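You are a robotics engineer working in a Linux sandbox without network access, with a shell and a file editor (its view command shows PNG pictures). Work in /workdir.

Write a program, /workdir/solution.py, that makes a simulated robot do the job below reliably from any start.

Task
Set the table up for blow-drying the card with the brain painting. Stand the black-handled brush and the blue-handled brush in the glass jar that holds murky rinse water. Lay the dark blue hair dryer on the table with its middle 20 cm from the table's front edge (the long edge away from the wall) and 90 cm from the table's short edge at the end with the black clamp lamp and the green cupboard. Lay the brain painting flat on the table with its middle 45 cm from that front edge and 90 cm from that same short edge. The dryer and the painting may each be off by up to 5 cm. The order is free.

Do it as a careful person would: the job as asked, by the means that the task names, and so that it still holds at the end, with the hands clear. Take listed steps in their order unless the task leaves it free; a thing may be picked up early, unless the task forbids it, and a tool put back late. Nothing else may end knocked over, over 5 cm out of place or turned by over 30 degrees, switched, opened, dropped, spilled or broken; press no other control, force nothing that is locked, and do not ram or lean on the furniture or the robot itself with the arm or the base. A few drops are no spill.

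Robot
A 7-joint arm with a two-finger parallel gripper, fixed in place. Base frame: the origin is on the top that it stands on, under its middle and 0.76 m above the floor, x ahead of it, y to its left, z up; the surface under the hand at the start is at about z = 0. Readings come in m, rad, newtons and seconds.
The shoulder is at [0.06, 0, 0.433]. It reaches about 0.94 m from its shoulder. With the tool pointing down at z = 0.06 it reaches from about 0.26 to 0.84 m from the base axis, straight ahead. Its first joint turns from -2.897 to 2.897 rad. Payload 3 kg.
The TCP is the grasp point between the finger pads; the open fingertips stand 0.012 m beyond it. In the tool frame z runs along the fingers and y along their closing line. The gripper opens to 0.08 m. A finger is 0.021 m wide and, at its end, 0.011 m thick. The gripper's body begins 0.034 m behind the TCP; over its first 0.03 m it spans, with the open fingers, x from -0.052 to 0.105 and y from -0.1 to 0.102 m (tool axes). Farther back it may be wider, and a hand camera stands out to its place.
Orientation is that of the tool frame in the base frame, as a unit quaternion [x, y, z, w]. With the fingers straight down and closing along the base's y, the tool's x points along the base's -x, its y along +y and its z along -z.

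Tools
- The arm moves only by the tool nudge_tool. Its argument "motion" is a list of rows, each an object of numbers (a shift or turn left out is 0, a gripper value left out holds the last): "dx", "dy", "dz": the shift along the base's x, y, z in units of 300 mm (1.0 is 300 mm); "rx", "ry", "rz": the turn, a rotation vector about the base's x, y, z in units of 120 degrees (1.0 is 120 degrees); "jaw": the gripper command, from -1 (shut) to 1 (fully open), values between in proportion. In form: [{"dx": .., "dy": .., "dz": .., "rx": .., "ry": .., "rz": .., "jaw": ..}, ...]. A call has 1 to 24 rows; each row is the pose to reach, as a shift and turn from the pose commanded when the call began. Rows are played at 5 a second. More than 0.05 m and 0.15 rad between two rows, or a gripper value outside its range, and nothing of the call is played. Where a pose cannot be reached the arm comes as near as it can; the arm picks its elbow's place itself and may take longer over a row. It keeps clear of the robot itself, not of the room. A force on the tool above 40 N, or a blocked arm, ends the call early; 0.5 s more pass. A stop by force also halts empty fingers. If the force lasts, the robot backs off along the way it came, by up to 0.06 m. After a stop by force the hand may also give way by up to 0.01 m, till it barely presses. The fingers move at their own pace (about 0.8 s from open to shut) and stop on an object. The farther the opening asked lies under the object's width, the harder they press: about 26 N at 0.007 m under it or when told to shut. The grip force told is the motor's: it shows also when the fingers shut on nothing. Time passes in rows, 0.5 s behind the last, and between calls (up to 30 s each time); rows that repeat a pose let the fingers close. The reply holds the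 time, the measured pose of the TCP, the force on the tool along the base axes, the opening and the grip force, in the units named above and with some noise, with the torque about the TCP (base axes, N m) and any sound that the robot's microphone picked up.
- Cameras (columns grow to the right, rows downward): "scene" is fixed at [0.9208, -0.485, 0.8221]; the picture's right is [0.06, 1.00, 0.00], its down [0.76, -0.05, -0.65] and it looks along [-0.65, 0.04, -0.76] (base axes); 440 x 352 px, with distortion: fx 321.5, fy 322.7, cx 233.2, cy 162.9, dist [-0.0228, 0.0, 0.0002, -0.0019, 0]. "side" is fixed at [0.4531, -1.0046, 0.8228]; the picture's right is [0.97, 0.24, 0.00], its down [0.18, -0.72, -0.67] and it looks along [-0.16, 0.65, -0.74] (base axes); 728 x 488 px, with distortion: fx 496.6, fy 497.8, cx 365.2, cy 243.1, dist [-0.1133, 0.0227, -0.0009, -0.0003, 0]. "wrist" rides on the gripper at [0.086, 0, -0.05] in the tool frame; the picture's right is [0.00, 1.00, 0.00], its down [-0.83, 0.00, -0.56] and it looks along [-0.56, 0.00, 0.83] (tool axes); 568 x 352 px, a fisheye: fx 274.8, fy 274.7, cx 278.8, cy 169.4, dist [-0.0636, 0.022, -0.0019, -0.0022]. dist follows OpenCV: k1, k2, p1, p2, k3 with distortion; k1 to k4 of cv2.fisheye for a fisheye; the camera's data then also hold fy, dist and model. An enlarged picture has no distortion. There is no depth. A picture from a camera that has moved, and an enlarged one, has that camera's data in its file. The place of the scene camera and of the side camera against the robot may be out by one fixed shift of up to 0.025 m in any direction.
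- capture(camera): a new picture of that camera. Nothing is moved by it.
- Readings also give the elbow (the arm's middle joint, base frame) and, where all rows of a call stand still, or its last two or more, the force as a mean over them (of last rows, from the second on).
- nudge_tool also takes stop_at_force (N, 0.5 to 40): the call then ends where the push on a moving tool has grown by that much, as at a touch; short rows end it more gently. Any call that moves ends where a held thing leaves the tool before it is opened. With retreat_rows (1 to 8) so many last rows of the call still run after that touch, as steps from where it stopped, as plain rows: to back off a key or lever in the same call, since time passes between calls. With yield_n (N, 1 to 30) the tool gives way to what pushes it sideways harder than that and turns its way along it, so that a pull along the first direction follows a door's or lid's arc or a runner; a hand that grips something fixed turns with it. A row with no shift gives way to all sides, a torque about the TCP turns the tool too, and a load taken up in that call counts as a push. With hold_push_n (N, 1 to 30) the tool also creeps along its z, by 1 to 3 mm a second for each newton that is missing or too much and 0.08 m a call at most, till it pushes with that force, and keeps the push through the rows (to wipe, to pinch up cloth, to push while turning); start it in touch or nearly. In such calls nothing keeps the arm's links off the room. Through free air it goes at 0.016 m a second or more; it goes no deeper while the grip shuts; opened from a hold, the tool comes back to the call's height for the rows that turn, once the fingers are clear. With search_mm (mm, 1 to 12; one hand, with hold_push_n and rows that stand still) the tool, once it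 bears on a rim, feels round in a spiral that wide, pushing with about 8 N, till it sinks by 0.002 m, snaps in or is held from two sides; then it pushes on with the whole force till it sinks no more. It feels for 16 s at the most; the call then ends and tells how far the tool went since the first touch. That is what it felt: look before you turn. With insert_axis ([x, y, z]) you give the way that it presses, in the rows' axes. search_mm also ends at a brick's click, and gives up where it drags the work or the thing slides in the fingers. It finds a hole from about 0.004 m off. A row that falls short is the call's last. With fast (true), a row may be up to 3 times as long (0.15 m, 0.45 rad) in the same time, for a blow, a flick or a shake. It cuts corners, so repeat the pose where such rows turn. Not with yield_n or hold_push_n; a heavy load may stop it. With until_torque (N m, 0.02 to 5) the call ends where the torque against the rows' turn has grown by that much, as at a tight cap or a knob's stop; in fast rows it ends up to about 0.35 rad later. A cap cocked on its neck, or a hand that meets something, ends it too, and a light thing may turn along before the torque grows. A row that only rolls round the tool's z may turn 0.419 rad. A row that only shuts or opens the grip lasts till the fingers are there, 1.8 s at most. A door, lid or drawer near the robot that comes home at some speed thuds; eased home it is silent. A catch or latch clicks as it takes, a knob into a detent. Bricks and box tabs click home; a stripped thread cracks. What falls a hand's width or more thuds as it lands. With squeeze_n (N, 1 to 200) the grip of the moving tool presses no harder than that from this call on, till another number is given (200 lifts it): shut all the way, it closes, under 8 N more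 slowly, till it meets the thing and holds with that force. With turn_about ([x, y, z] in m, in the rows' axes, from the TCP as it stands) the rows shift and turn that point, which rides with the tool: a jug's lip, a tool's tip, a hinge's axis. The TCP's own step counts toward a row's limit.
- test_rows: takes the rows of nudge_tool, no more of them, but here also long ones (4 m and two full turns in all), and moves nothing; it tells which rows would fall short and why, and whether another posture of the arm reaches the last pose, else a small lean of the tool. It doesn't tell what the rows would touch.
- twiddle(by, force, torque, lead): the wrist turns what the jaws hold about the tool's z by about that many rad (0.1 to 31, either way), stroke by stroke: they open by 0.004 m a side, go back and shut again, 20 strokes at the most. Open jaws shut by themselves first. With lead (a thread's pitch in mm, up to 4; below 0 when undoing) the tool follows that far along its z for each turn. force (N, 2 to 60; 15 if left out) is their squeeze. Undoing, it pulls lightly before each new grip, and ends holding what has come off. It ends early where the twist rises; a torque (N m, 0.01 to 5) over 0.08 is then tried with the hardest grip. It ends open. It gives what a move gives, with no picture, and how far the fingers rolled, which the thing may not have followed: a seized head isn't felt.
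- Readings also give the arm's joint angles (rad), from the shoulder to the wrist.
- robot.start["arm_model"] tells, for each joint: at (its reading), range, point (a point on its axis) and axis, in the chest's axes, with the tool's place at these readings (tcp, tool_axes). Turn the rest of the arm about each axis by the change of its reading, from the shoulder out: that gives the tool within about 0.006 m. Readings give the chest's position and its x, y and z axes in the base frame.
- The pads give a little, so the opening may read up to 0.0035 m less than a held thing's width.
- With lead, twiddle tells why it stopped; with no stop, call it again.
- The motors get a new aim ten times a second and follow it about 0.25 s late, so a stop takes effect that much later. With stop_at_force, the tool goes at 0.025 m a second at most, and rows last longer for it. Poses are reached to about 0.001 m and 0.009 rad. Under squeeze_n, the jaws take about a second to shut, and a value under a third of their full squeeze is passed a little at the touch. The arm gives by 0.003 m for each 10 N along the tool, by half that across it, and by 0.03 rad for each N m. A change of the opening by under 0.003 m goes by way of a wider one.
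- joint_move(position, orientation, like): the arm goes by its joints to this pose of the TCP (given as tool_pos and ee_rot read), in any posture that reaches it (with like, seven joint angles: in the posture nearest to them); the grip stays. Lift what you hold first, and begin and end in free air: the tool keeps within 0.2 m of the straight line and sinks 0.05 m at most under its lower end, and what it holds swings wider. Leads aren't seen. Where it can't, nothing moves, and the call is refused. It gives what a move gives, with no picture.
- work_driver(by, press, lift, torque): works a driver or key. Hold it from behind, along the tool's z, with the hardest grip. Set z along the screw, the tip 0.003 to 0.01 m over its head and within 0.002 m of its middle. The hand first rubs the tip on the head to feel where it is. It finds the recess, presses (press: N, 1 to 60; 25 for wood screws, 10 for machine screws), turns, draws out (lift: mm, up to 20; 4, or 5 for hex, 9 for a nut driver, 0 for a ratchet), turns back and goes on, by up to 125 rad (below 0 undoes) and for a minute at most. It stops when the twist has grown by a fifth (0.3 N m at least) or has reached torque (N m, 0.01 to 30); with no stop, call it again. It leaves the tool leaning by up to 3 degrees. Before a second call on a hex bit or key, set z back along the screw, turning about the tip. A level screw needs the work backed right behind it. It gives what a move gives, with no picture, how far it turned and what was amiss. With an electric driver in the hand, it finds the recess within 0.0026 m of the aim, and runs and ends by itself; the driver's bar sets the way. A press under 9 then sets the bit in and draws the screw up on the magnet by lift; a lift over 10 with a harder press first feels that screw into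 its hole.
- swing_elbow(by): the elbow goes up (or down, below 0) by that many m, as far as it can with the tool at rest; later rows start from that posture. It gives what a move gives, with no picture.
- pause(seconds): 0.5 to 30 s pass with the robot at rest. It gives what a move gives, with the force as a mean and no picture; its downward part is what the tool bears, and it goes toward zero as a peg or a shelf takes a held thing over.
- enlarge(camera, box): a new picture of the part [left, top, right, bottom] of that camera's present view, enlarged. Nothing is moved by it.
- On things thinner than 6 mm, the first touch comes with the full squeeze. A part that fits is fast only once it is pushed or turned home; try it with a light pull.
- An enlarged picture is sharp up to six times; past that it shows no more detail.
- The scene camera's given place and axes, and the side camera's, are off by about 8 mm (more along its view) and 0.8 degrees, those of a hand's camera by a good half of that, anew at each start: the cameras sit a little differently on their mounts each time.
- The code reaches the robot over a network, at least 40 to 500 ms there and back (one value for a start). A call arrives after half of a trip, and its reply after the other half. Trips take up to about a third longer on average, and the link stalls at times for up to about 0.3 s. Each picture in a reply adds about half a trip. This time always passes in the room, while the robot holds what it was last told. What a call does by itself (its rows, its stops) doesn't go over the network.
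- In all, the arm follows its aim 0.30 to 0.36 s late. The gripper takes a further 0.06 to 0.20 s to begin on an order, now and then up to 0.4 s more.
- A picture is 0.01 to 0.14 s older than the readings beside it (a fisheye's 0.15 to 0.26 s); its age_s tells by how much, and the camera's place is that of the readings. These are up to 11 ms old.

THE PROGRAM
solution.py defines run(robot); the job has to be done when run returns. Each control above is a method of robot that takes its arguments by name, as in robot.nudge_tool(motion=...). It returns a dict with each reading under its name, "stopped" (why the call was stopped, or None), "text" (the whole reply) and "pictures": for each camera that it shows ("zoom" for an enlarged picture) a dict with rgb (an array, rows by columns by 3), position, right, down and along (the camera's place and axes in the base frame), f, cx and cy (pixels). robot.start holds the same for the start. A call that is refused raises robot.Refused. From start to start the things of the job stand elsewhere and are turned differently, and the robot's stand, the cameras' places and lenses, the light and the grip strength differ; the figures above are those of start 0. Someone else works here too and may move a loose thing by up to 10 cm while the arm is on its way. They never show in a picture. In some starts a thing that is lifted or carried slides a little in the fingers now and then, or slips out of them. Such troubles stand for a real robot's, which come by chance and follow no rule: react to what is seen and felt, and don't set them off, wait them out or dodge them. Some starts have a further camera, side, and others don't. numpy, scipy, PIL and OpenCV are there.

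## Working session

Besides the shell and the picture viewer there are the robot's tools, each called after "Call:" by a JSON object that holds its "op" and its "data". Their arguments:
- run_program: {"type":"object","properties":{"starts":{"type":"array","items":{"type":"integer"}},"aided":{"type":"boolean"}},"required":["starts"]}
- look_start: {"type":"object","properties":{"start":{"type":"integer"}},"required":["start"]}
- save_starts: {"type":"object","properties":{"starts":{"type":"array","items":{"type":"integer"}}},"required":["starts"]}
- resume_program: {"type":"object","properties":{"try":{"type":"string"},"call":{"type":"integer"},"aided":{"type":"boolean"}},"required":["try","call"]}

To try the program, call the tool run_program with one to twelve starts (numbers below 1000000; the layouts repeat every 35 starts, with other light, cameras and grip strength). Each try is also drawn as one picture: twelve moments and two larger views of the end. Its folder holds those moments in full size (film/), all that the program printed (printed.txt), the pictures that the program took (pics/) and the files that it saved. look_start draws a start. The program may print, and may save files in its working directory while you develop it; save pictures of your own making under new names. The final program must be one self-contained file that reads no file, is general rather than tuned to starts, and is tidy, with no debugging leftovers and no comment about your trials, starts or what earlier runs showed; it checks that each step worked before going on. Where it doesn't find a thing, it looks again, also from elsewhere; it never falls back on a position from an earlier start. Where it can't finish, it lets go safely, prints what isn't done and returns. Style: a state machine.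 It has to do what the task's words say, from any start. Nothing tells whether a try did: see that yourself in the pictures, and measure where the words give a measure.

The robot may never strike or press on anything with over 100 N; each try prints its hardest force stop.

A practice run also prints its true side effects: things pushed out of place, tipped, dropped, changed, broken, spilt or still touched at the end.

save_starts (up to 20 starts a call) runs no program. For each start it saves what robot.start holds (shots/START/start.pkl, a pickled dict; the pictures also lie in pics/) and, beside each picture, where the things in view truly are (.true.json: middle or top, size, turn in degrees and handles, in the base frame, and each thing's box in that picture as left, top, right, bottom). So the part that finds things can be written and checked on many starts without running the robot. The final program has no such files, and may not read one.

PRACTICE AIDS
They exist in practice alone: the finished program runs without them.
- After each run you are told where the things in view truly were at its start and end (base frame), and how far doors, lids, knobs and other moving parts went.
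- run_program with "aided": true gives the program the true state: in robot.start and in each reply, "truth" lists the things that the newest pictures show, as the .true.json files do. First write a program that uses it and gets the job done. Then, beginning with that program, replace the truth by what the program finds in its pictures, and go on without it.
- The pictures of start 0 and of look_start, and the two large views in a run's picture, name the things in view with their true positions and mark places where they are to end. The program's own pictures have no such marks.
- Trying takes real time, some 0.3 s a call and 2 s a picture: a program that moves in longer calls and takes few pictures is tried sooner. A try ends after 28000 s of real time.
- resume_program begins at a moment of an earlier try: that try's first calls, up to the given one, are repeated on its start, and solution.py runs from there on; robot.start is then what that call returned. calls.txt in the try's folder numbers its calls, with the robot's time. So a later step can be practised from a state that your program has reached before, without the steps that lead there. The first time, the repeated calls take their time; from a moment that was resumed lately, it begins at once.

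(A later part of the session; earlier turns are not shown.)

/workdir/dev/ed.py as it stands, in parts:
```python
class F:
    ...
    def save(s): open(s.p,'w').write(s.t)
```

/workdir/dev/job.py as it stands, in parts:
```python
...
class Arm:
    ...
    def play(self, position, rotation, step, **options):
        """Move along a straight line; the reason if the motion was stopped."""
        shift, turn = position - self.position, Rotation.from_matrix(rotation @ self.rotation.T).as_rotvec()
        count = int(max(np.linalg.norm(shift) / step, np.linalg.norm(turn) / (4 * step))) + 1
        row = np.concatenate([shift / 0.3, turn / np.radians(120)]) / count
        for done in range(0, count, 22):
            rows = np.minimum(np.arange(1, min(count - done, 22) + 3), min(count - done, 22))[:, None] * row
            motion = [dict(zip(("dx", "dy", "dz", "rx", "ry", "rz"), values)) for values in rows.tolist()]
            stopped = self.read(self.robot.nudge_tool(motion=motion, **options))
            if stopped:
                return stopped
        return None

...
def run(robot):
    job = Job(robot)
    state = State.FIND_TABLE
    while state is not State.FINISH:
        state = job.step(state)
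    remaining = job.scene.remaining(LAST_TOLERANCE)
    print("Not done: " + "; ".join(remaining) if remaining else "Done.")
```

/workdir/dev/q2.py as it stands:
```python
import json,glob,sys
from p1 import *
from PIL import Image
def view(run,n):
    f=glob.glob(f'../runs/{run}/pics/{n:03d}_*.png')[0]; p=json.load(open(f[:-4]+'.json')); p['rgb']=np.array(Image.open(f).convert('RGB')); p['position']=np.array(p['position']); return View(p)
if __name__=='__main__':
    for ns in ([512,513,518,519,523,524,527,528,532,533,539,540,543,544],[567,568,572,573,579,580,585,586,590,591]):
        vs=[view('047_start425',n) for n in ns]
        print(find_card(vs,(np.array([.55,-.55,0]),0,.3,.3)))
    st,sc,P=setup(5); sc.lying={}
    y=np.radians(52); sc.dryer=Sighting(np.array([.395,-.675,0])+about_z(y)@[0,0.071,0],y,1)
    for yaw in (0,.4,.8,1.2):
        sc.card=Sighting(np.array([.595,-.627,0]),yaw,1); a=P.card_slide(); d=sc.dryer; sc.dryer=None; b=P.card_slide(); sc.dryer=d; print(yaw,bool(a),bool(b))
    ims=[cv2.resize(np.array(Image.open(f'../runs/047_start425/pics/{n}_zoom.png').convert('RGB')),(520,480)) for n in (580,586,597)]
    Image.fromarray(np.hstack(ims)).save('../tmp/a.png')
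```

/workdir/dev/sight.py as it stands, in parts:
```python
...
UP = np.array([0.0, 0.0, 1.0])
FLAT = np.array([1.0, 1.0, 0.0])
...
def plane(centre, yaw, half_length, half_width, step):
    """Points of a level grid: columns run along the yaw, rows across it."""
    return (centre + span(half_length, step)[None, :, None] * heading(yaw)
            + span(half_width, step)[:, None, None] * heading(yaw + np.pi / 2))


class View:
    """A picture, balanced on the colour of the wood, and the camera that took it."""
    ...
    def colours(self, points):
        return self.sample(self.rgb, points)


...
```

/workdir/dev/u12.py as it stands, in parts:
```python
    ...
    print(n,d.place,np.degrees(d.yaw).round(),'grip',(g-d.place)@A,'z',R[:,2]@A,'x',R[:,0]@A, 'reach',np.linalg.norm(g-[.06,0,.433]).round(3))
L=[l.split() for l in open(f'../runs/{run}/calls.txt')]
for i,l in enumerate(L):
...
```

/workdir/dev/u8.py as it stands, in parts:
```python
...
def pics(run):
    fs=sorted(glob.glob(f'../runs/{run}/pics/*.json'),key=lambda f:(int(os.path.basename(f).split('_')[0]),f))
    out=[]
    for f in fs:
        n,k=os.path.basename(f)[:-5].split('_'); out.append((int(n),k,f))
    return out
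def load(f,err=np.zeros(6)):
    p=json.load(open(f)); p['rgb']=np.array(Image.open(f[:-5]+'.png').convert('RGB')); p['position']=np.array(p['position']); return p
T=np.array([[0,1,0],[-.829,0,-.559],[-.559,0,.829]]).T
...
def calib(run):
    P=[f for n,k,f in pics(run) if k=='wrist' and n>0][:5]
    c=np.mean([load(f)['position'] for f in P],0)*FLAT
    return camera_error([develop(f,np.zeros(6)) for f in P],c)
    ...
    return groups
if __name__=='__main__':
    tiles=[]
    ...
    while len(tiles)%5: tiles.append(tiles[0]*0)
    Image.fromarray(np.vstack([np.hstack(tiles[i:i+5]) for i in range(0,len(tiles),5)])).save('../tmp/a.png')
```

Call:
{"op": "run_program", "data": {"starts": [525,526,527,528,529,530,531,532,533,534,535,536]}}

```text
start 525: the program ran to its end; ended at 579 s after 320 calls; force stops 0; side effects: none; picture: runs/070_start525/film.png
truly, at the start (base frame, m): flat brush middle [0.368, -0.551, 0.004], turned -45.0 degrees; rinse water jar middle [0.14, -0.452, 0.053], turned -116.0 degrees; round brush middle [0.256, -0.674, 0.004], turned 161.0 degrees; hair dryer middle [0.492, -0.438, 0.046], turned 66.0 degrees; work table front strip top [0.265, -0.654, 0.0], turned -45.0 degrees; brain painting middle [0.553, -0.32, 0.001]; black lamp head middle [0.442, -0.039, 0.422], turned to -0.0 degrees (shut -25.0, open 40.0); dryer filter lid middle [0.472, -0.306, 0.047], turned to -0.0 degrees (shut 0.0, open 110.0); cool shot button middle [0.493, -0.404, 0.031], slid to -0.0 (shut 0.0, open 0.004); violet paint pan middle [0.534, -0.144, 0.008], turned -43.0 degrees; sap green paint pan middle [0.552, -0.161, 0.008], turned -43.0 degrees; white lamp head middle [0.846, -0.311, 0.442], turned to -0.0 degrees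 (shut -25.0, open 40.0); indigo paint pan middle [0.516, -0.128, 0.008], turned -43.0 degrees; burnt sienna paint pan middle [0.57, -0.178, 0.008], turned -43.0 degrees; speckled paint box middle [0.561, -0.165, 0.009], turned -43.0 degrees; lamp black paint pan middle [0.588, -0.195, 0.008], turned -43.0 degrees
truly, at the end (base frame, m): flat brush middle [0.155, -0.441, 0.088], turned -109.0 degrees; rinse water jar middle [0.14, -0.452, 0.053], turned -116.0 degrees; round brush middle [0.145, -0.444, 0.076], turned -115.0 degrees; hair dryer middle [0.41, -0.662, 0.046], turned 69.0 degrees; work table front strip top [0.265, -0.654, 0.0], turned -45.0 degrees; brain painting middle [0.57, -0.494, 0.001]; paint-stained table middle top [0.439, -0.368, 0.0], turned -45.0 degrees; dryer filter lid middle [0.384, -0.532, 0.047], turned to -0.0 degrees (shut 0.0, open 110.0); cool shot button middle [0.41, -0.628, 0.031], slid to -0.0 (shut 0.0, open 0.004); dryer speed switch middle [0.442, -0.616, 0.045], slid to -0.0 (shut 0.0, open 0.016); dryer heat switch middle [0.462, -0.62, 0.041], slid to 0.016 (shut 0.0, open 0.016)
truly, parts that move: black lamp head turns from -25 (shut) to 40 (open) degrees: -0 at the start, -0 to -0 on the way, -0 at the end; dryer filter lid turns from 0 (shut) to 110 (open) degrees: -0 at the start, -0 to -0 on the way, -0 at the end; cool shot button slides from 0 (shut) to 4 (open) mm: -0 at the start, -0 to -0 on the way, -0 at the end; white lamp head turns from -25 (shut) to 40 (open) degrees: -0 at the start, -0 to -0 on the way, -0 at the end; dryer speed switch slides from 0 (shut) to 16 (open) mm: -0 at the start, -0 to -0 on the way, -0 at the end; dryer heat switch slides from 0 (shut) to 16 (open) mm: 16 at the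 start, 16 to 16 on the way, 16 at the end
Done.

start 526: the program ran to its end; ended at 587 s after 328 calls; force stops 0; side effects: none; picture: runs/070_start526/film.png
truly, at the start (base frame, m): flat brush middle [0.261, -0.404, 0.004], turned -92.0 degrees; rinse water jar middle [0.016, -0.469, 0.053], turned -43.0 degrees; round brush middle [0.198, -0.628, 0.004], turned -36.0 degrees; hair dryer middle [0.521, -0.44, 0.046], turned 133.0 degrees; work table front strip top [0.265, -0.654, 0.0], turned -45.0 degrees; brain painting middle [0.553, -0.32, 0.001]; paint-stained table middle top [0.439, -0.368, 0.0], turned -45.0 degrees; black lamp head middle [0.442, -0.039, 0.422], turned to -0.0 degrees (shut -25.0, open 40.0); white lamp head middle [0.846, -0.311, 0.442], turned to -0.0 degrees (shut -25.0, open 40.0); bottle cap middle [0.781, -0.067, 0.099], turned -44.0 degrees; bottle cap middle [0.728, -0.014, 0.099], turned -30.0 degrees; bottle cap middle [0.675, 0.039, 0.099], turned -30.0 degrees; red oxide paint bottle middle [0.781, -0.067, 0.052], turned -44.0 degrees; grey paint pan middle [0.612, -0.168, 0.008], turned -43.0 degrees; turquoise paint pan middle [0.648, -0.202, 0.008], turned -43.0 degrees; black paint bottle middle [0.728, -0.014, 0.052], turned -30.0 degrees
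truly, at the end (base frame, m): flat brush middle [0.03, -0.458, 0.086], turned -159.0 degrees; rinse water jar middle [0.016, -0.469, 0.053], turned -43.0 degrees; round brush middle [0.036, -0.466, 0.083], turned -168.0 degrees; hair dryer middle [0.393, -0.681, 0.046], turned 23.0 degrees; work table front strip top [0.265, -0.654, 0.0], turned -45.0 degrees; brain painting middle [0.571, -0.497, 0.001]; paint-stained table middle top [0.439, -0.368, 0.0], turned -45.0 degrees
truly, parts that move: black lamp head turns from -25 (shut) to 40 (open) degrees: -0 at the start, -0 to -0 on the way, -0 at the end; white lamp head turns from -25 (shut) to 40 (open) degrees: -0 at the start, -0 to -0 on the way, -0 at the end; dryer filter lid turns from 0 (shut) to 110 (open) degrees: -0 at the start, -0 to -0 on the way, -0 at the end; cool shot button slides from 0 (shut) to 4 (open) mm: -0 at the start, -0 to -0 on the way, -0 at the end; dryer speed switch slides from 0 (shut) to 16 (open) mm: -0 at the start, -0 to -0 on the way, -0 at the end; dryer heat switch slides from 0 (shut) to 16 (open) mm: 16 at the start, 16 to 16 on the way, 16 at the end
GRASP_BRUSH: the fingers have not closed on the blue-handled brush
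Done.

start 527: the program ran to its end; ended at 584 s after 353 calls; force stops 0; side effects: none; picture: runs/070_start527/film.png
truly, at the start (base frame, m): flat brush middle [0.41, 0.226, 0.004], turned 45.0 degrees; rinse water jar middle [0.285, -0.196, 0.053], turned 21.0 degrees; round brush middle [0.709, 0.219, 0.004], turned -135.0 degrees; hair dryer middle [0.281, 0.302, 0.046], turned 48.0 degrees; work table front strip top [0.513, 0.124, 0.0], turned 45.0 degrees; brain painting middle [0.179, 0.412, 0.001]; paint-stained table middle top [0.226, 0.297, 0.0], turned 45.0 degrees; dryer heat switch middle [0.345, 0.324, 0.041], slid to 0.016 (shut 0.0, open 0.016); dryer speed switch middle [0.327, 0.334, 0.045], slid to -0.0 (shut 0.0, open 0.016); cool shot button middle [0.293, 0.334, 0.031], slid to -0.0 (shut 0.0, open 0.004); dryer filter lid middle [0.303, 0.433, 0.047], turned to -0.0 degrees (shut 0.0, open 110.0)
truly, at the end (base frame, m): flat brush middle [0.269, -0.188, 0.088], turned -43.0 degrees; rinse water jar middle [0.285, -0.196, 0.053], turned 21.0 degrees; round brush middle [0.273, -0.182, 0.082], turned -47.0 degrees; hair dryer middle [0.536, 0.247, 0.046], turned 82.0 degrees; work table front strip top [0.513, 0.124, 0.0], turned 45.0 degrees; brain painting middle [0.355, 0.424, 0.001]; paint-stained table middle top [0.226, 0.297, 0.0], turned 45.0 degrees
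truly, parts that move: dryer heat switch slides from 0 (shut) to 16 (open) mm: 16 at the start, 16 to 16 on the way, 16 at the end; dryer speed switch slides from 0 (shut) to 16 (open) mm: -0 at the start, -0 to -0 on the way, -0 at the end; cool shot button slides from 0 (shut) to 4 (open) mm: -0 at the start, -0 to -0 on the way, -0 at the end; dryer filter lid turns from 0 (shut) to 110 (open) degrees: -0 at the start, -0 to -0 on the way, -0 at the end; white lamp head turns from -25 (shut) to 40 (open) degrees: -0 at the start, -0 to -0 on the way, -0 at the end; black lamp head turns from -25 (shut) to 40 (open) degrees: -0 at the start, -0 to -0 on the way, -0 at the end
LAY_DRYER: a motion ended early (stopped in row 8: the held thing left the tool; the commanded pose is now the measured one)
Done.

start 528: the program ran to its end; ended at 851 s after 511 calls; force stops 0; side effects: none; picture: runs/070_start528/film.png
truly, at the start (base frame, m): flat brush middle [0.343, -0.337, 0.004], turned 119.0 degrees; rinse water jar middle [0.027, -0.511, 0.053], turned -161.0 degrees; round brush middle [0.248, -0.673, 0.004], turned 106.0 degrees; hair dryer middle [0.553, -0.605, 0.046], turned -130.0 degrees; work table front strip top [0.265, -0.654, 0.0], turned -45.0 degrees; brain painting middle [0.553, -0.32, 0.001]; paint-stained table middle top [0.439, -0.368, 0.0], turned -45.0 degrees
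truly, at the end (base frame, m): flat brush middle [0.039, -0.5, 0.086], turned -137.0 degrees; rinse water jar middle [0.027, -0.511, 0.053], turned -161.0 degrees; round brush middle [0.035, -0.491, 0.083], turned -152.0 degrees; hair dryer middle [0.394, -0.679, 0.047], turned -53.0 degrees; work table front strip top [0.265, -0.654, 0.0], turned -45.0 degrees; brain painting middle [0.571, -0.491, 0.001]; paint-stained table middle top [0.439, -0.368, 0.0], turned -45.0 degrees
truly, parts that move: dryer heat switch slides from 0 (shut) to 16 (open) mm: 16 at the start, 16 to 16 on the way, 16 at the end; dryer speed switch slides from 0 (shut) to 16 (open) mm: -0 at the start, -0 to -0 on the way, -0 at the end; cool shot button slides from 0 (shut) to 4 (open) mm: -0 at the start, -0 to -0 on the way, -0 at the end; dryer filter lid turns from 0 (shut) to 110 (open) degrees: -0 at the start, -0 to -0 on the way, -0 at the end; black lamp head turns from -25 (shut) to 40 (open) degrees: -0 at the start, -0 to -0 on the way, -0 at the end; white lamp head turns from -25 (shut) to 40 (open) degrees: -0 at the start, -0 to -0 on the way, -0 at the end
FETCH_BRUSH: the hand has stopped short of its aim
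FETCH_BRUSH: the blue-handled brush has not come along
Done.

start 529: the program ran to its end; ended at 477 s after 269 calls; force stops 0; side effects: none; picture: runs/070_start529/film.png
truly, at the start (base frame, m): flat brush middle [0.368, -0.551, 0.004], turned -45.0 degrees; rinse water jar middle [0.087, -0.317, 0.053], turned 88.0 degrees; round brush middle [0.224, -0.604, 0.004], turned 0.0 degrees; hair dryer middle [0.571, -0.502, 0.046], turned -176.0 degrees; work table front strip top [0.265, -0.654, 0.0], turned -45.0 degrees; brain painting middle [0.553, -0.32, 0.001]; paint-stained table middle top [0.439, -0.368, 0.0], turned -45.0 degrees; white lamp head middle [0.846, -0.311, 0.442], turned to -0.0 degrees (shut -25.0, open 40.0); black lamp head middle [0.442, -0.039, 0.422], turned to -0.0 degrees (shut -25.0, open 40.0); bottle cap middle [0.781, -0.067, 0.099], turned -44.0 degrees; bottle cap middle [0.728, -0.014, 0.099], turned -30.0 degrees; viridian paint pan middle [0.623, -0.228, 0.008], turned -43.0 degrees; turquoise paint pan middle [0.648, -0.202, 0.008], turned -43.0 degrees; olive green paint pan middle [0.641, -0.244, 0.008], turned -43.0 degrees; lime green paint pan middle [0.666, -0.219, 0.008], turned -43.0 degrees; yellow ochre paint pan middle [0.659, -0.261, 0.008], turned -43.0 degrees
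truly, at the end (base frame, m): flat brush middle [0.069, -0.32, 0.087], turned -21.0 degrees; rinse water jar middle [0.087, -0.317, 0.053], turned 88.0 degrees; round brush middle [0.078, -0.314, 0.076], turned -16.0 degrees; hair dryer middle [0.393, -0.681, 0.046], turned 52.0 degrees; work table front strip top [0.265, -0.654, 0.0], turned -45.0 degrees; brain painting middle [0.565, -0.499, 0.001]; paint-stained table middle top [0.439, -0.368, 0.0], turned -45.0 degrees
truly, parts that move: white lamp head turns from -25 (shut) to 40 (open) degrees: -0 at the start, -0 to -0 on the way, -0 at the end; black lamp head turns from -25 (shut) to 40 (open) degrees: -0 at the start, -0 to -0 on the way, -0 at the end; dryer filter lid turns from 0 (shut) to 110 (open) degrees: -0 at the start, -0 to -0 on the way, -0 at the end; dryer speed switch slides from 0 (shut) to 16 (open) mm: -0 at the start, -0 to -0 on the way, -0 at the end; dryer heat switch slides from 0 (shut) to 16 (open) mm: 16 at the start, 16 to 16 on the way, 16 at the end; cool shot button slides from 0 (shut) to 4 (open) mm: -0 at the start, -0 to -0 on the way, -0 at the end
Done.

start 530: the program ran to its end; ended at 863 s after 438 calls; force stops 0; side effects: none; picture: runs/070_start530/film.png
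truly, at the start (base frame, m): flat brush middle [0.308, -0.404, 0.004], turned 180.0 degrees; rinse water jar middle [-0.001, -0.356, 0.053], turned -135.0 degrees; round brush middle [0.446, -0.72, 0.004], turned 95.0 degrees; hair dryer middle [0.578, -0.512, 0.047], turned 176.0 degrees; work table front strip top [0.265, -0.654, 0.0], turned -45.0 degrees; brain painting middle [0.553, -0.32, 0.001]; paint-stained table middle top [0.439, -0.368, 0.0], turned -45.0 degrees; black lamp head middle [0.442, -0.039, 0.422], turned to -0.0 degrees (shut -25.0, open 40.0); sap green paint pan middle [0.552, -0.161, 0.008], turned -43.0 degrees; burnt sienna paint pan middle [0.57, -0.178, 0.008], turned -43.0 degrees; violet paint pan middle [0.534, -0.144, 0.008], turned -43.0 degrees; lamp black paint pan middle [0.588, -0.195, 0.008], turned -43.0 degrees; white lamp head middle [0.846, -0.311, 0.442], turned to -0.0 degrees (shut -25.0, open 40.0); speckled paint box middle [0.561, -0.165, 0.009], turned -43.0 degrees; indigo paint pan middle [0.516, -0.128, 0.008], turned -43.0 degrees; crimson paint pan middle [0.576, -0.135, 0.008], turned -43.0 degrees
truly, at the end (base frame, m): flat brush middle [0.013, -0.365, 0.086], turned 150.0 degrees; rinse water jar middle [-0.001, -0.356, 0.053], turned -135.0 degrees; round brush middle [0.022, -0.36, 0.085], turned 140.0 degrees; hair dryer middle [0.394, -0.677, 0.047], turned 53.0 degrees; work table front strip top [0.265, -0.654, 0.0], turned -45.0 degrees; brain painting middle [0.565, -0.498, 0.001]; paint-stained table middle top [0.439, -0.368, 0.0], turned -45.0 degrees
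truly, parts that move: black lamp head turns from -25 (shut) to 40 (open) degrees: -0 at the start, -0 to -0 on the way, -0 at the end; white lamp head turns from -25 (shut) to 40 (open) degrees: -0 at the start, -0 to -0 on the way, -0 at the end; dryer heat switch slides from 0 (shut) to 16 (open) mm: 16 at the start, 16 to 16 on the way, 16 at the end; dryer speed switch slides from 0 (shut) to 16 (open) mm: -0 at the start, -0 to -0 on the way, -0 at the end; dryer filter lid turns from 0 (shut) to 110 (open) degrees: -0 at the start, -0 to -0 on the way, -0 at the end; cool shot button slides from 0 (shut) to 4 (open) mm: -0 at the start, -0 to -0 on the way, -0 at the end
Done.

start 531: the program ran to its end; ended at 431 s after 257 calls; force stops 0; side effects: none; picture: runs/070_start531/film.png
truly, at the start (base frame, m): flat brush middle [0.368, -0.551, 0.004], turned -45.0 degrees; rinse water jar middle [0.158, -0.564, 0.053], turned -156.0 degrees; round brush middle [0.263, -0.725, 0.004], turned -140.0 degrees; hair dryer middle [0.589, -0.516, 0.046], turned 47.0 degrees; work table front strip top [0.265, -0.654, 0.0], turned -45.0 degrees; brain painting middle [0.553, -0.32, 0.001]; paint-stained table middle top [0.439, -0.368, 0.0], turned -45.0 degrees; black lamp head middle [0.442, -0.039, 0.422], turned to -0.0 degrees (shut -25.0, open 40.0); dryer filter lid middle [0.613, -0.385, 0.047], turned to -0.0 degrees (shut 0.0, open 110.0)
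truly, at the end (base frame, m): flat brush middle [0.145, -0.576, 0.088], turned 59.0 degrees; rinse water jar middle [0.158, -0.564, 0.053], turned -156.0 degrees; round brush middle [0.17, -0.579, 0.083], turned 131.0 degrees; hair dryer middle [0.393, -0.678, 0.046], turned 37.0 degrees; work table front strip top [0.265, -0.654, 0.0], turned -45.0 degrees; brain painting middle [0.569, -0.492, 0.001]; paint-stained table middle top [0.439, -0.368, 0.0], turned -45.0 degrees; dryer filter lid middle [0.44, -0.554, 0.047], turned to -0.0 degrees (shut 0.0, open 110.0); cool shot button middle [0.411, -0.649, 0.031], slid to -0.0 (shut 0.0, open 0.004); dryer speed switch middle [0.445, -0.656, 0.045], slid to -0.0 (shut 0.0, open 0.016); dryer heat switch middle [0.46, -0.669, 0.041], slid to 0.016 (shut 0.0, open 0.016)
truly, parts that move: black lamp head turns from -25 (shut) to 40 (open) degrees: -0 at the start, -0 to -0 on the way, -0 at the end; dryer filter lid turns from 0 (shut) to 110 (open) degrees: -0 at the start, -0 to -0 on the way, -0 at the end; cool shot button slides from 0 (shut) to 4 (open) mm: -0 at the start, -0 to -0 on the way, -0 at the end; dryer speed switch slides from 0 (shut) to 16 (open) mm: -0 at the start, -0 to -0 on the way, -0 at the end; dryer heat switch slides from 0 (shut) to 16 (open) mm: 16 at the start, 16 to 16 on the way, 16 at the end; white lamp head turns from -25 (shut) to 40 (open) degrees: -0 at the start, -0 to -0 on the way, -0 at the end
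Done.

start 532: the program ran to its end; ended at 603 s after 331 calls; force stops 0; side effects: none; picture: runs/070_start532/film.png
truly, at the start (base frame, m): flat brush middle [0.299, -0.382, 0.004], turned -179.0 degrees; rinse water jar middle [0.011, -0.429, 0.053], turned -6.0 degrees; round brush middle [0.245, -0.624, 0.004], turned 79.0 degrees; hair dryer middle [0.561, -0.725, 0.046], turned 49.0 degrees; work table front strip top [0.265, -0.654, 0.0], turned -45.0 degrees; brain painting middle [0.553, -0.32, 0.001]; paint-stained table middle top [0.439, -0.368, 0.0], turned -45.0 degrees
truly, at the end (base frame, m): flat brush middle [0.028, -0.431, 0.087], turned -169.0 degrees; rinse water jar middle [0.011, -0.429, 0.053], turned -6.0 degrees; round brush middle [0.031, -0.422, 0.084], turned -161.0 degrees; hair dryer middle [0.394, -0.681, 0.046], turned 37.0 degrees; work table front strip top [0.265, -0.654, 0.0], turned -45.0 degrees; brain painting middle [0.571, -0.492, 0.001]; paint-stained table middle top [0.439, -0.368, 0.0], turned -45.0 degrees
truly, parts that move: dryer filter lid turns from 0 (shut) to 110 (open) degrees: -0 at the start, -0 to -0 on the way, -0 at the end; cool shot button slides from 0 (shut) to 4 (open) mm: -0 at the start, -0 to -0 on the way, -0 at the end; dryer speed switch slides from 0 (shut) to 16 (open) mm: -0 at the start, -0 to -0 on the way, -0 at the end; dryer heat switch slides from 0 (shut) to 16 (open) mm: 16 at the start, 16 to 16 on the way, 16 at the end; black lamp head turns from -25 (shut) to 40 (open) degrees: -0 at the start, -0 to -0 on the way, -0 at the end; white lamp head turns from -25 (shut) to 40 (open) degrees: -0 at the start, -0 to -0 on the way, -0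 at the end
GRASP_BRUSH: the hand has stopped short of its aim
Done.

start 533: the program ran to its end; ended at 429 s after 260 calls; force stops 0; side effects: none; picture: runs/070_start533/film.png
truly, at the start (base frame, m): flat brush middle [0.396, -0.338, 0.004], turned -1.0 degrees; rinse water jar middle [-0.01, -0.477, 0.053], turned -101.0 degrees; round brush middle [0.371, -0.704, 0.004], turned -32.0 degrees; hair dryer middle [0.493, -0.567, 0.046], turned 34.0 degrees; work table front strip top [0.265, -0.654, 0.0], turned -45.0 degrees; brain painting middle [0.553, -0.32, 0.001]; paint-stained table middle top [0.439, -0.368, 0.0], turned -45.0 degrees
truly, at the end (base frame, m): flat brush middle [-0.022, -0.491, 0.087], turned 22.0 degrees; rinse water jar middle [-0.01, -0.477, 0.053], turned -101.0 degrees; round brush middle [-0.019, -0.481, 0.076], turned 26.0 degrees; hair dryer middle [0.391, -0.682, 0.046], turned 23.0 degrees; work table front strip top [0.265, -0.654, 0.0], turned -45.0 degrees; brain painting middle [0.57, -0.496, 0.001]; paint-stained table middle top [0.439, -0.368, 0.0], turned -45.0 degrees
truly, parts that move: cool shot button slides from 0 (shut) to 4 (open) mm: -0 at the start, -0 to -0 on the way, -0 at the end; dryer speed switch slides from 0 (shut) to 16 (open) mm: -0 at the start, -0 to -0 on the way, -0 at the end; dryer filter lid turns from 0 (shut) to 110 (open) degrees: -0 at the start, -0 to -0 on the way, -0 at the end; dryer heat switch slides from 0 (shut) to 16 (open) mm: 16 at the start, 16 to 16 on the way, 16 at the end; black lamp head turns from -25 (shut) to 40 (open) degrees: -0 at the start, -0 to -0 on the way, -0 at the end; white lamp head turns from -25 (shut)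 to 40 (open) degrees: -0 at the start, -0 to -0 on the way, -0 at the end
Done.

start 534: the program ran to its end; ended at 439 s after 266 calls; force stops 0; side effects: none; picture: runs/070_start534/film.png
truly, at the start (base frame, m): flat brush middle [0.259, -0.392, 0.004], turned 110.0 degrees; rinse water jar middle [0.098, -0.53, 0.053], turned -71.0 degrees; round brush middle [0.27, -0.573, 0.004], turned -48.0 degrees; hair dryer middle [0.588, -0.481, 0.051], turned 100.0 degrees; work table front strip top [0.265, -0.654, 0.0], turned -45.0 degrees; brain painting middle [0.552, -0.317, 0.001]; paint-stained table middle top [0.439, -0.368, 0.0], turned -45.0 degrees; black lamp head middle [0.442, -0.039, 0.422], turned to -0.0 degrees (shut -25.0, open 40.0); dryer filter lid middle [0.498, -0.383, 0.047], turned to -0.0 degrees (shut 0.0, open 110.0); indigo paint pan middle [0.516, -0.128, 0.008], turned -43.0 degrees; violet paint pan middle [0.534, -0.144, 0.008], turned -43.0 degrees; blank card middle [0.392, -0.074, 0.0]; sap green paint pan middle [0.552, -0.161, 0.008], turned -43.0 degrees; speckled paint box middle [0.561, -0.165, 0.009], turned -43.0 degrees; burnt sienna paint pan middle [0.57, -0.178, 0.008], turned -43.0 degrees; cobalt blue paint pan middle [0.54, -0.102, 0.008], turned -43.0 degrees
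truly, at the end (base frame, m): flat brush middle [0.111, -0.543, 0.088], turned 112.0 degrees; rinse water jar middle [0.098, -0.53, 0.053], turned -71.0 degrees; round brush middle [0.079, -0.531, 0.082], turned 3.0 degrees; hair dryer middle [0.392, -0.679, 0.052], turned 52.0 degrees; work table front strip top [0.265, -0.654, 0.0], turned -45.0 degrees; brain painting middle [0.568, -0.497, 0.001]; paint-stained table middle top [0.439, -0.368, 0.0], turned -45.0 degrees; dryer filter lid middle [0.405, -0.547, 0.047], turned to -0.0 degrees (shut 0.0, open 110.0); cool shot button middle [0.402, -0.647, 0.036], slid to -0.0 (shut 0.0, open 0.004); dryer speed switch middle [0.435, -0.644, 0.052], slid to -0.0 (shut 0.0, open 0.016); dryer heat switch middle [0.454, -0.653, 0.05], slid to 0.016 (shut 0.0, open 0.016)
truly, parts that move: black lamp head turns from -25 (shut) to 40 (open) degrees: -0 at the start, -0 to -0 on the way, -0 at the end; dryer filter lid turns from 0 (shut) to 110 (open) degrees: -0 at the start, -0 to -0 on the way, -0 at the end; dryer speed switch slides from 0 (shut) to 16 (open) mm: -0 at the start, -0 to -0 on the way, -0 at the end; dryer heat switch slides from 0 (shut) to 16 (open) mm: 16 at the start, 16 to 16 on the way, 16 at the end; cool shot button slides from 0 (shut) to 4 (open) mm: -0 at the start, -0 to -0 on the way, -0 at the end; white lamp head turns from -25 (shut) to 40 (open) degrees: -0 at the start, -0 to -0 on the way, -0 at the end
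Done.

start 535: the program ran to its end; ended at 446 s after 263 calls; force stops 0; side effects: none; picture: runs/070_start535/film.png
truly, at the start (base frame, m): flat brush middle [0.277, -0.344, 0.004], turned 75.0 degrees; rinse water jar middle [0.079, -0.346, 0.053], turned 103.0 degrees; round brush middle [0.168, -0.597, 0.004], turned -127.0 degrees; hair dryer middle [0.563, -0.457, 0.046], turned -131.0 degrees; work table front strip top [0.265, -0.654, 0.0], turned -45.0 degrees; brain painting middle [0.553, -0.32, 0.001]; paint-stained table middle top [0.439, -0.368, 0.0], turned -45.0 degrees; black lamp head middle [0.442, -0.039, 0.422], turned to -0.0 degrees (shut -25.0, open 40.0); white lamp head middle [0.846, -0.311, 0.442], turned to -0.0 degrees (shut -25.0, open 40.0); bottle cap middle [0.728, -0.014, 0.099], turned -30.0 degrees; bottle cap middle [0.675, 0.039, 0.099], turned -30.0 degrees; sap green paint pan middle [0.552, -0.161, 0.008], turned -43.0 degrees; violet paint pan middle [0.534, -0.144, 0.008], turned -43.0 degrees; bottle cap middle [0.781, -0.067, 0.099], turned -44.0 degrees; burnt sienna paint pan middle [0.57, -0.178, 0.008], turned -43.0 degrees; indigo paint pan middle [0.516, -0.128, 0.008], turned -43.0 degrees
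truly, at the end (base frame, m): flat brush middle [0.095, -0.352, 0.087], turned -175.0 degrees; rinse water jar middle [0.079, -0.346, 0.053], turned 103.0 degrees; round brush middle [0.088, -0.345, 0.076], turned -178.0 degrees; hair dryer middle [0.392, -0.678, 0.046], turned 22.0 degrees; work table front strip top [0.265, -0.654, 0.0], turned -45.0 degrees; brain painting middle [0.566, -0.497, 0.001]; paint-stained table middle top [0.439, -0.368, 0.0], turned -45.0 degrees
truly, parts that move: black lamp head turns from -25 (shut) to 40 (open) degrees: -0 at the start, -0 to -0 on the way, -0 at the end; white lamp head turns from -25 (shut) to 40 (open) degrees: -0 at the start, -0 to -0 on the way, -0 at the end; dryer heat switch slides from 0 (shut) to 16 (open) mm: 16 at the start, 16 to 16 on the way, 16 at the end; dryer speed switch slides from 0 (shut) to 16 (open) mm: -0 at the start, -0 to -0 on the way, -0 at the end; cool shot button slides from 0 (shut) to 4 (open) mm: -0 at the start, -0 to -0 on the way, -0 at the end; dryer filter lid turns from 0 (shut) to 110 (open) degrees: -0 at the start, -0 to -0 on the way, -0 at the end
Done.

start 536: the program ran to its end; ended at 559 s after 325 calls; force stops 0; side effects: none; picture: runs/070_start536/film.png
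truly, at the start (base frame, m): flat brush middle [0.39, -0.564, 0.004], turned -28.0 degrees; rinse water jar middle [0.052, -0.39, 0.053], turned 49.0 degrees; round brush middle [0.128, -0.597, 0.004], turned 52.0 degrees; hair dryer middle [0.533, -0.433, 0.046], turned -124.0 degrees; work table front strip top [0.265, -0.654, 0.0], turned -45.0 degrees; brain painting middle [0.553, -0.32, 0.001]; paint-stained table middle top [0.439, -0.368, 0.0], turned -45.0 degrees; dryer heat switch middle [0.473, -0.463, 0.041], slid to 0.016 (shut 0.0, open 0.016)
truly, at the end (base frame, m): flat brush middle [0.041, -0.402, 0.087], turned 30.0 degrees; rinse water jar middle [0.052, -0.39, 0.053], turned 49.0 degrees; round brush middle [0.039, -0.394, 0.078], turned 31.0 degrees; hair dryer middle [0.391, -0.678, 0.046], turned 5.0 degrees; work table front strip top [0.265, -0.654, 0.0], turned -45.0 degrees; brain painting middle [0.569, -0.492, 0.001]; paint-stained table middle top [0.439, -0.368, 0.0], turned -45.0 degrees
truly, parts that move: dryer heat switch slides from 0 (shut) to 16 (open) mm: 16 at the start, 16 to 16 on the way, 16 at the end; dryer speed switch slides from 0 (shut) to 16 (open) mm: -0 at the start, -0 to -0 on the way, -0 at the end; dryer filter lid turns from 0 (shut) to 110 (open) degrees: -0 at the start, -0 to -0 on the way, -0 at the end; cool shot button slides from 0 (shut) to 4 (open) mm: -0 at the start, -0 to -0 on the way, -0 at the end; black lamp head turns from -25 (shut) to 40 (open) degrees: -0 at the start, -0 to -0 on the way, -0 at the end; white lamp head turns from -25 (shut) to 40 (open) degrees: -0 at the start, -0 to -0 on the way, -0 at the end
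Done.
```

```bash
cd /workdir/dev; cat > u15.py <<'E'
from u8 import *
def hovers(run):
    tiles=[]; err=calib(run)
    L=[l.split() for l in open(f'../runs/{run}/calls.txt')]
    caps=[i for i,l in enumerate(L) if l[3]=='capture']
    W=[(n,f) for n,k,f in pics(run) if k=='wrist' and n>0]
    for i,(n,f) in zip(caps,W):
        if L[i+1][3]!='nudge_tool': continue
        j=i+1
        while L[j][3]=='nudge_tool': j+=1
        q=load(f); v=View(q,err)
        R=np.array([q['right'],q['down'],q['along']]).T@T.T; pos=q['position']-R@J.CAMERA
        if pos[2]>0.15 and abs(pos[2]-0.1435)>0.006: continue
        g=pos-0.13*UP-0.05*R[:,0]*FLAT; c=g*FLAT+0.004*UP
        im=np.nan_to_num(v.colours(plane(c,0.,0.13,0.13,0.00104))).clip(0,255).astype('u1').copy()[:250,:250].copy()
        for s in (-1,1):
            pts=np.array([g+R@[x,s*y,0.012] for x,y in ((-.0105,.008),(.0105,.008),(.0105,.019),(-.0105,.019))])
            cv2.polylines(im,[(((pts-c)[:,:2]+0.13)/0.00104).astype(np.int32)],True,(255,255,0),1)
        im=im[::-1].copy(); cv2.putText(im,f'{run[-3:]} {n} N{j-i-1}',(3,14),0,.5,(255,255,255)); tiles.append(im)
        print(run,n,L[i][0],[round(float(L[k][1])-float(L[k-1][1]),1) for k in range(i+1,j)])
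    return tiles
if __name__=='__main__':
    tiles=sum((hovers(r) for r in sys.argv[1:]),[])
    while len(tiles)%5: tiles.append(tiles[0]*0)
    Image.fromarray(np.vstack([np.hstack(tiles[i:i+5]) for i in range(0,len(tiles),5)])).save('../tmp/a.png')
E
python3 u15.py 070_start528 070_start530 070_start532
```

```text
070_start528 92 75 [2.5, 1.9, 5.9, 3.7, 1.7, 2.6]
070_start528 134 110 [1.9, 2.0, 6.0, 2.5, 1.7, 1.6, 2.4, 3.0, 1.8]
070_start528 201 170 [1.9, 2.0, 5.8, 3.9, 1.4, 1.5, 1.4, 3.6, 1.6, 2.9, 2.0]
070_start528 329 289 [1.9, 1.9, 5.9, 3.6, 1.4, 1.6, 1.3, 4.6, 1.6, 2.9, 2.0]
070_start528 391 348 [2.0, 1.9, 5.9, 4.2, 1.7, 2.6, 3.0]
070_start530 96 77 [2.9, 2.2, 6.2, 3.9, 1.6, 1.8, 1.6, 2.8, 1.8, 3.2, 2.1]
070_start530 162 134 [3.0, 2.4, 6.2, 3.9, 2.0, 2.8]
070_start530 267 229 [2.3, 3.1, 6.1, 3.9, 1.6, 1.8, 1.6, 5.8, 1.8, 3.2, 2.2]
070_start530 330 288 [2.1, 2.2, 6.0, 4.5, 2.0, 2.8]
070_start532 94 76 [2.1, 2.1, 6.0, 2.7, 1.4, 1.6, 2.5, 3.0, 2.3]
070_start532 173 144 [2.1, 1.9, 6.0, 4.3, 2.0, 2.7]
070_start532 215 181 [2.7, 2.1, 6.1, 3.8, 1.9, 2.8]
```

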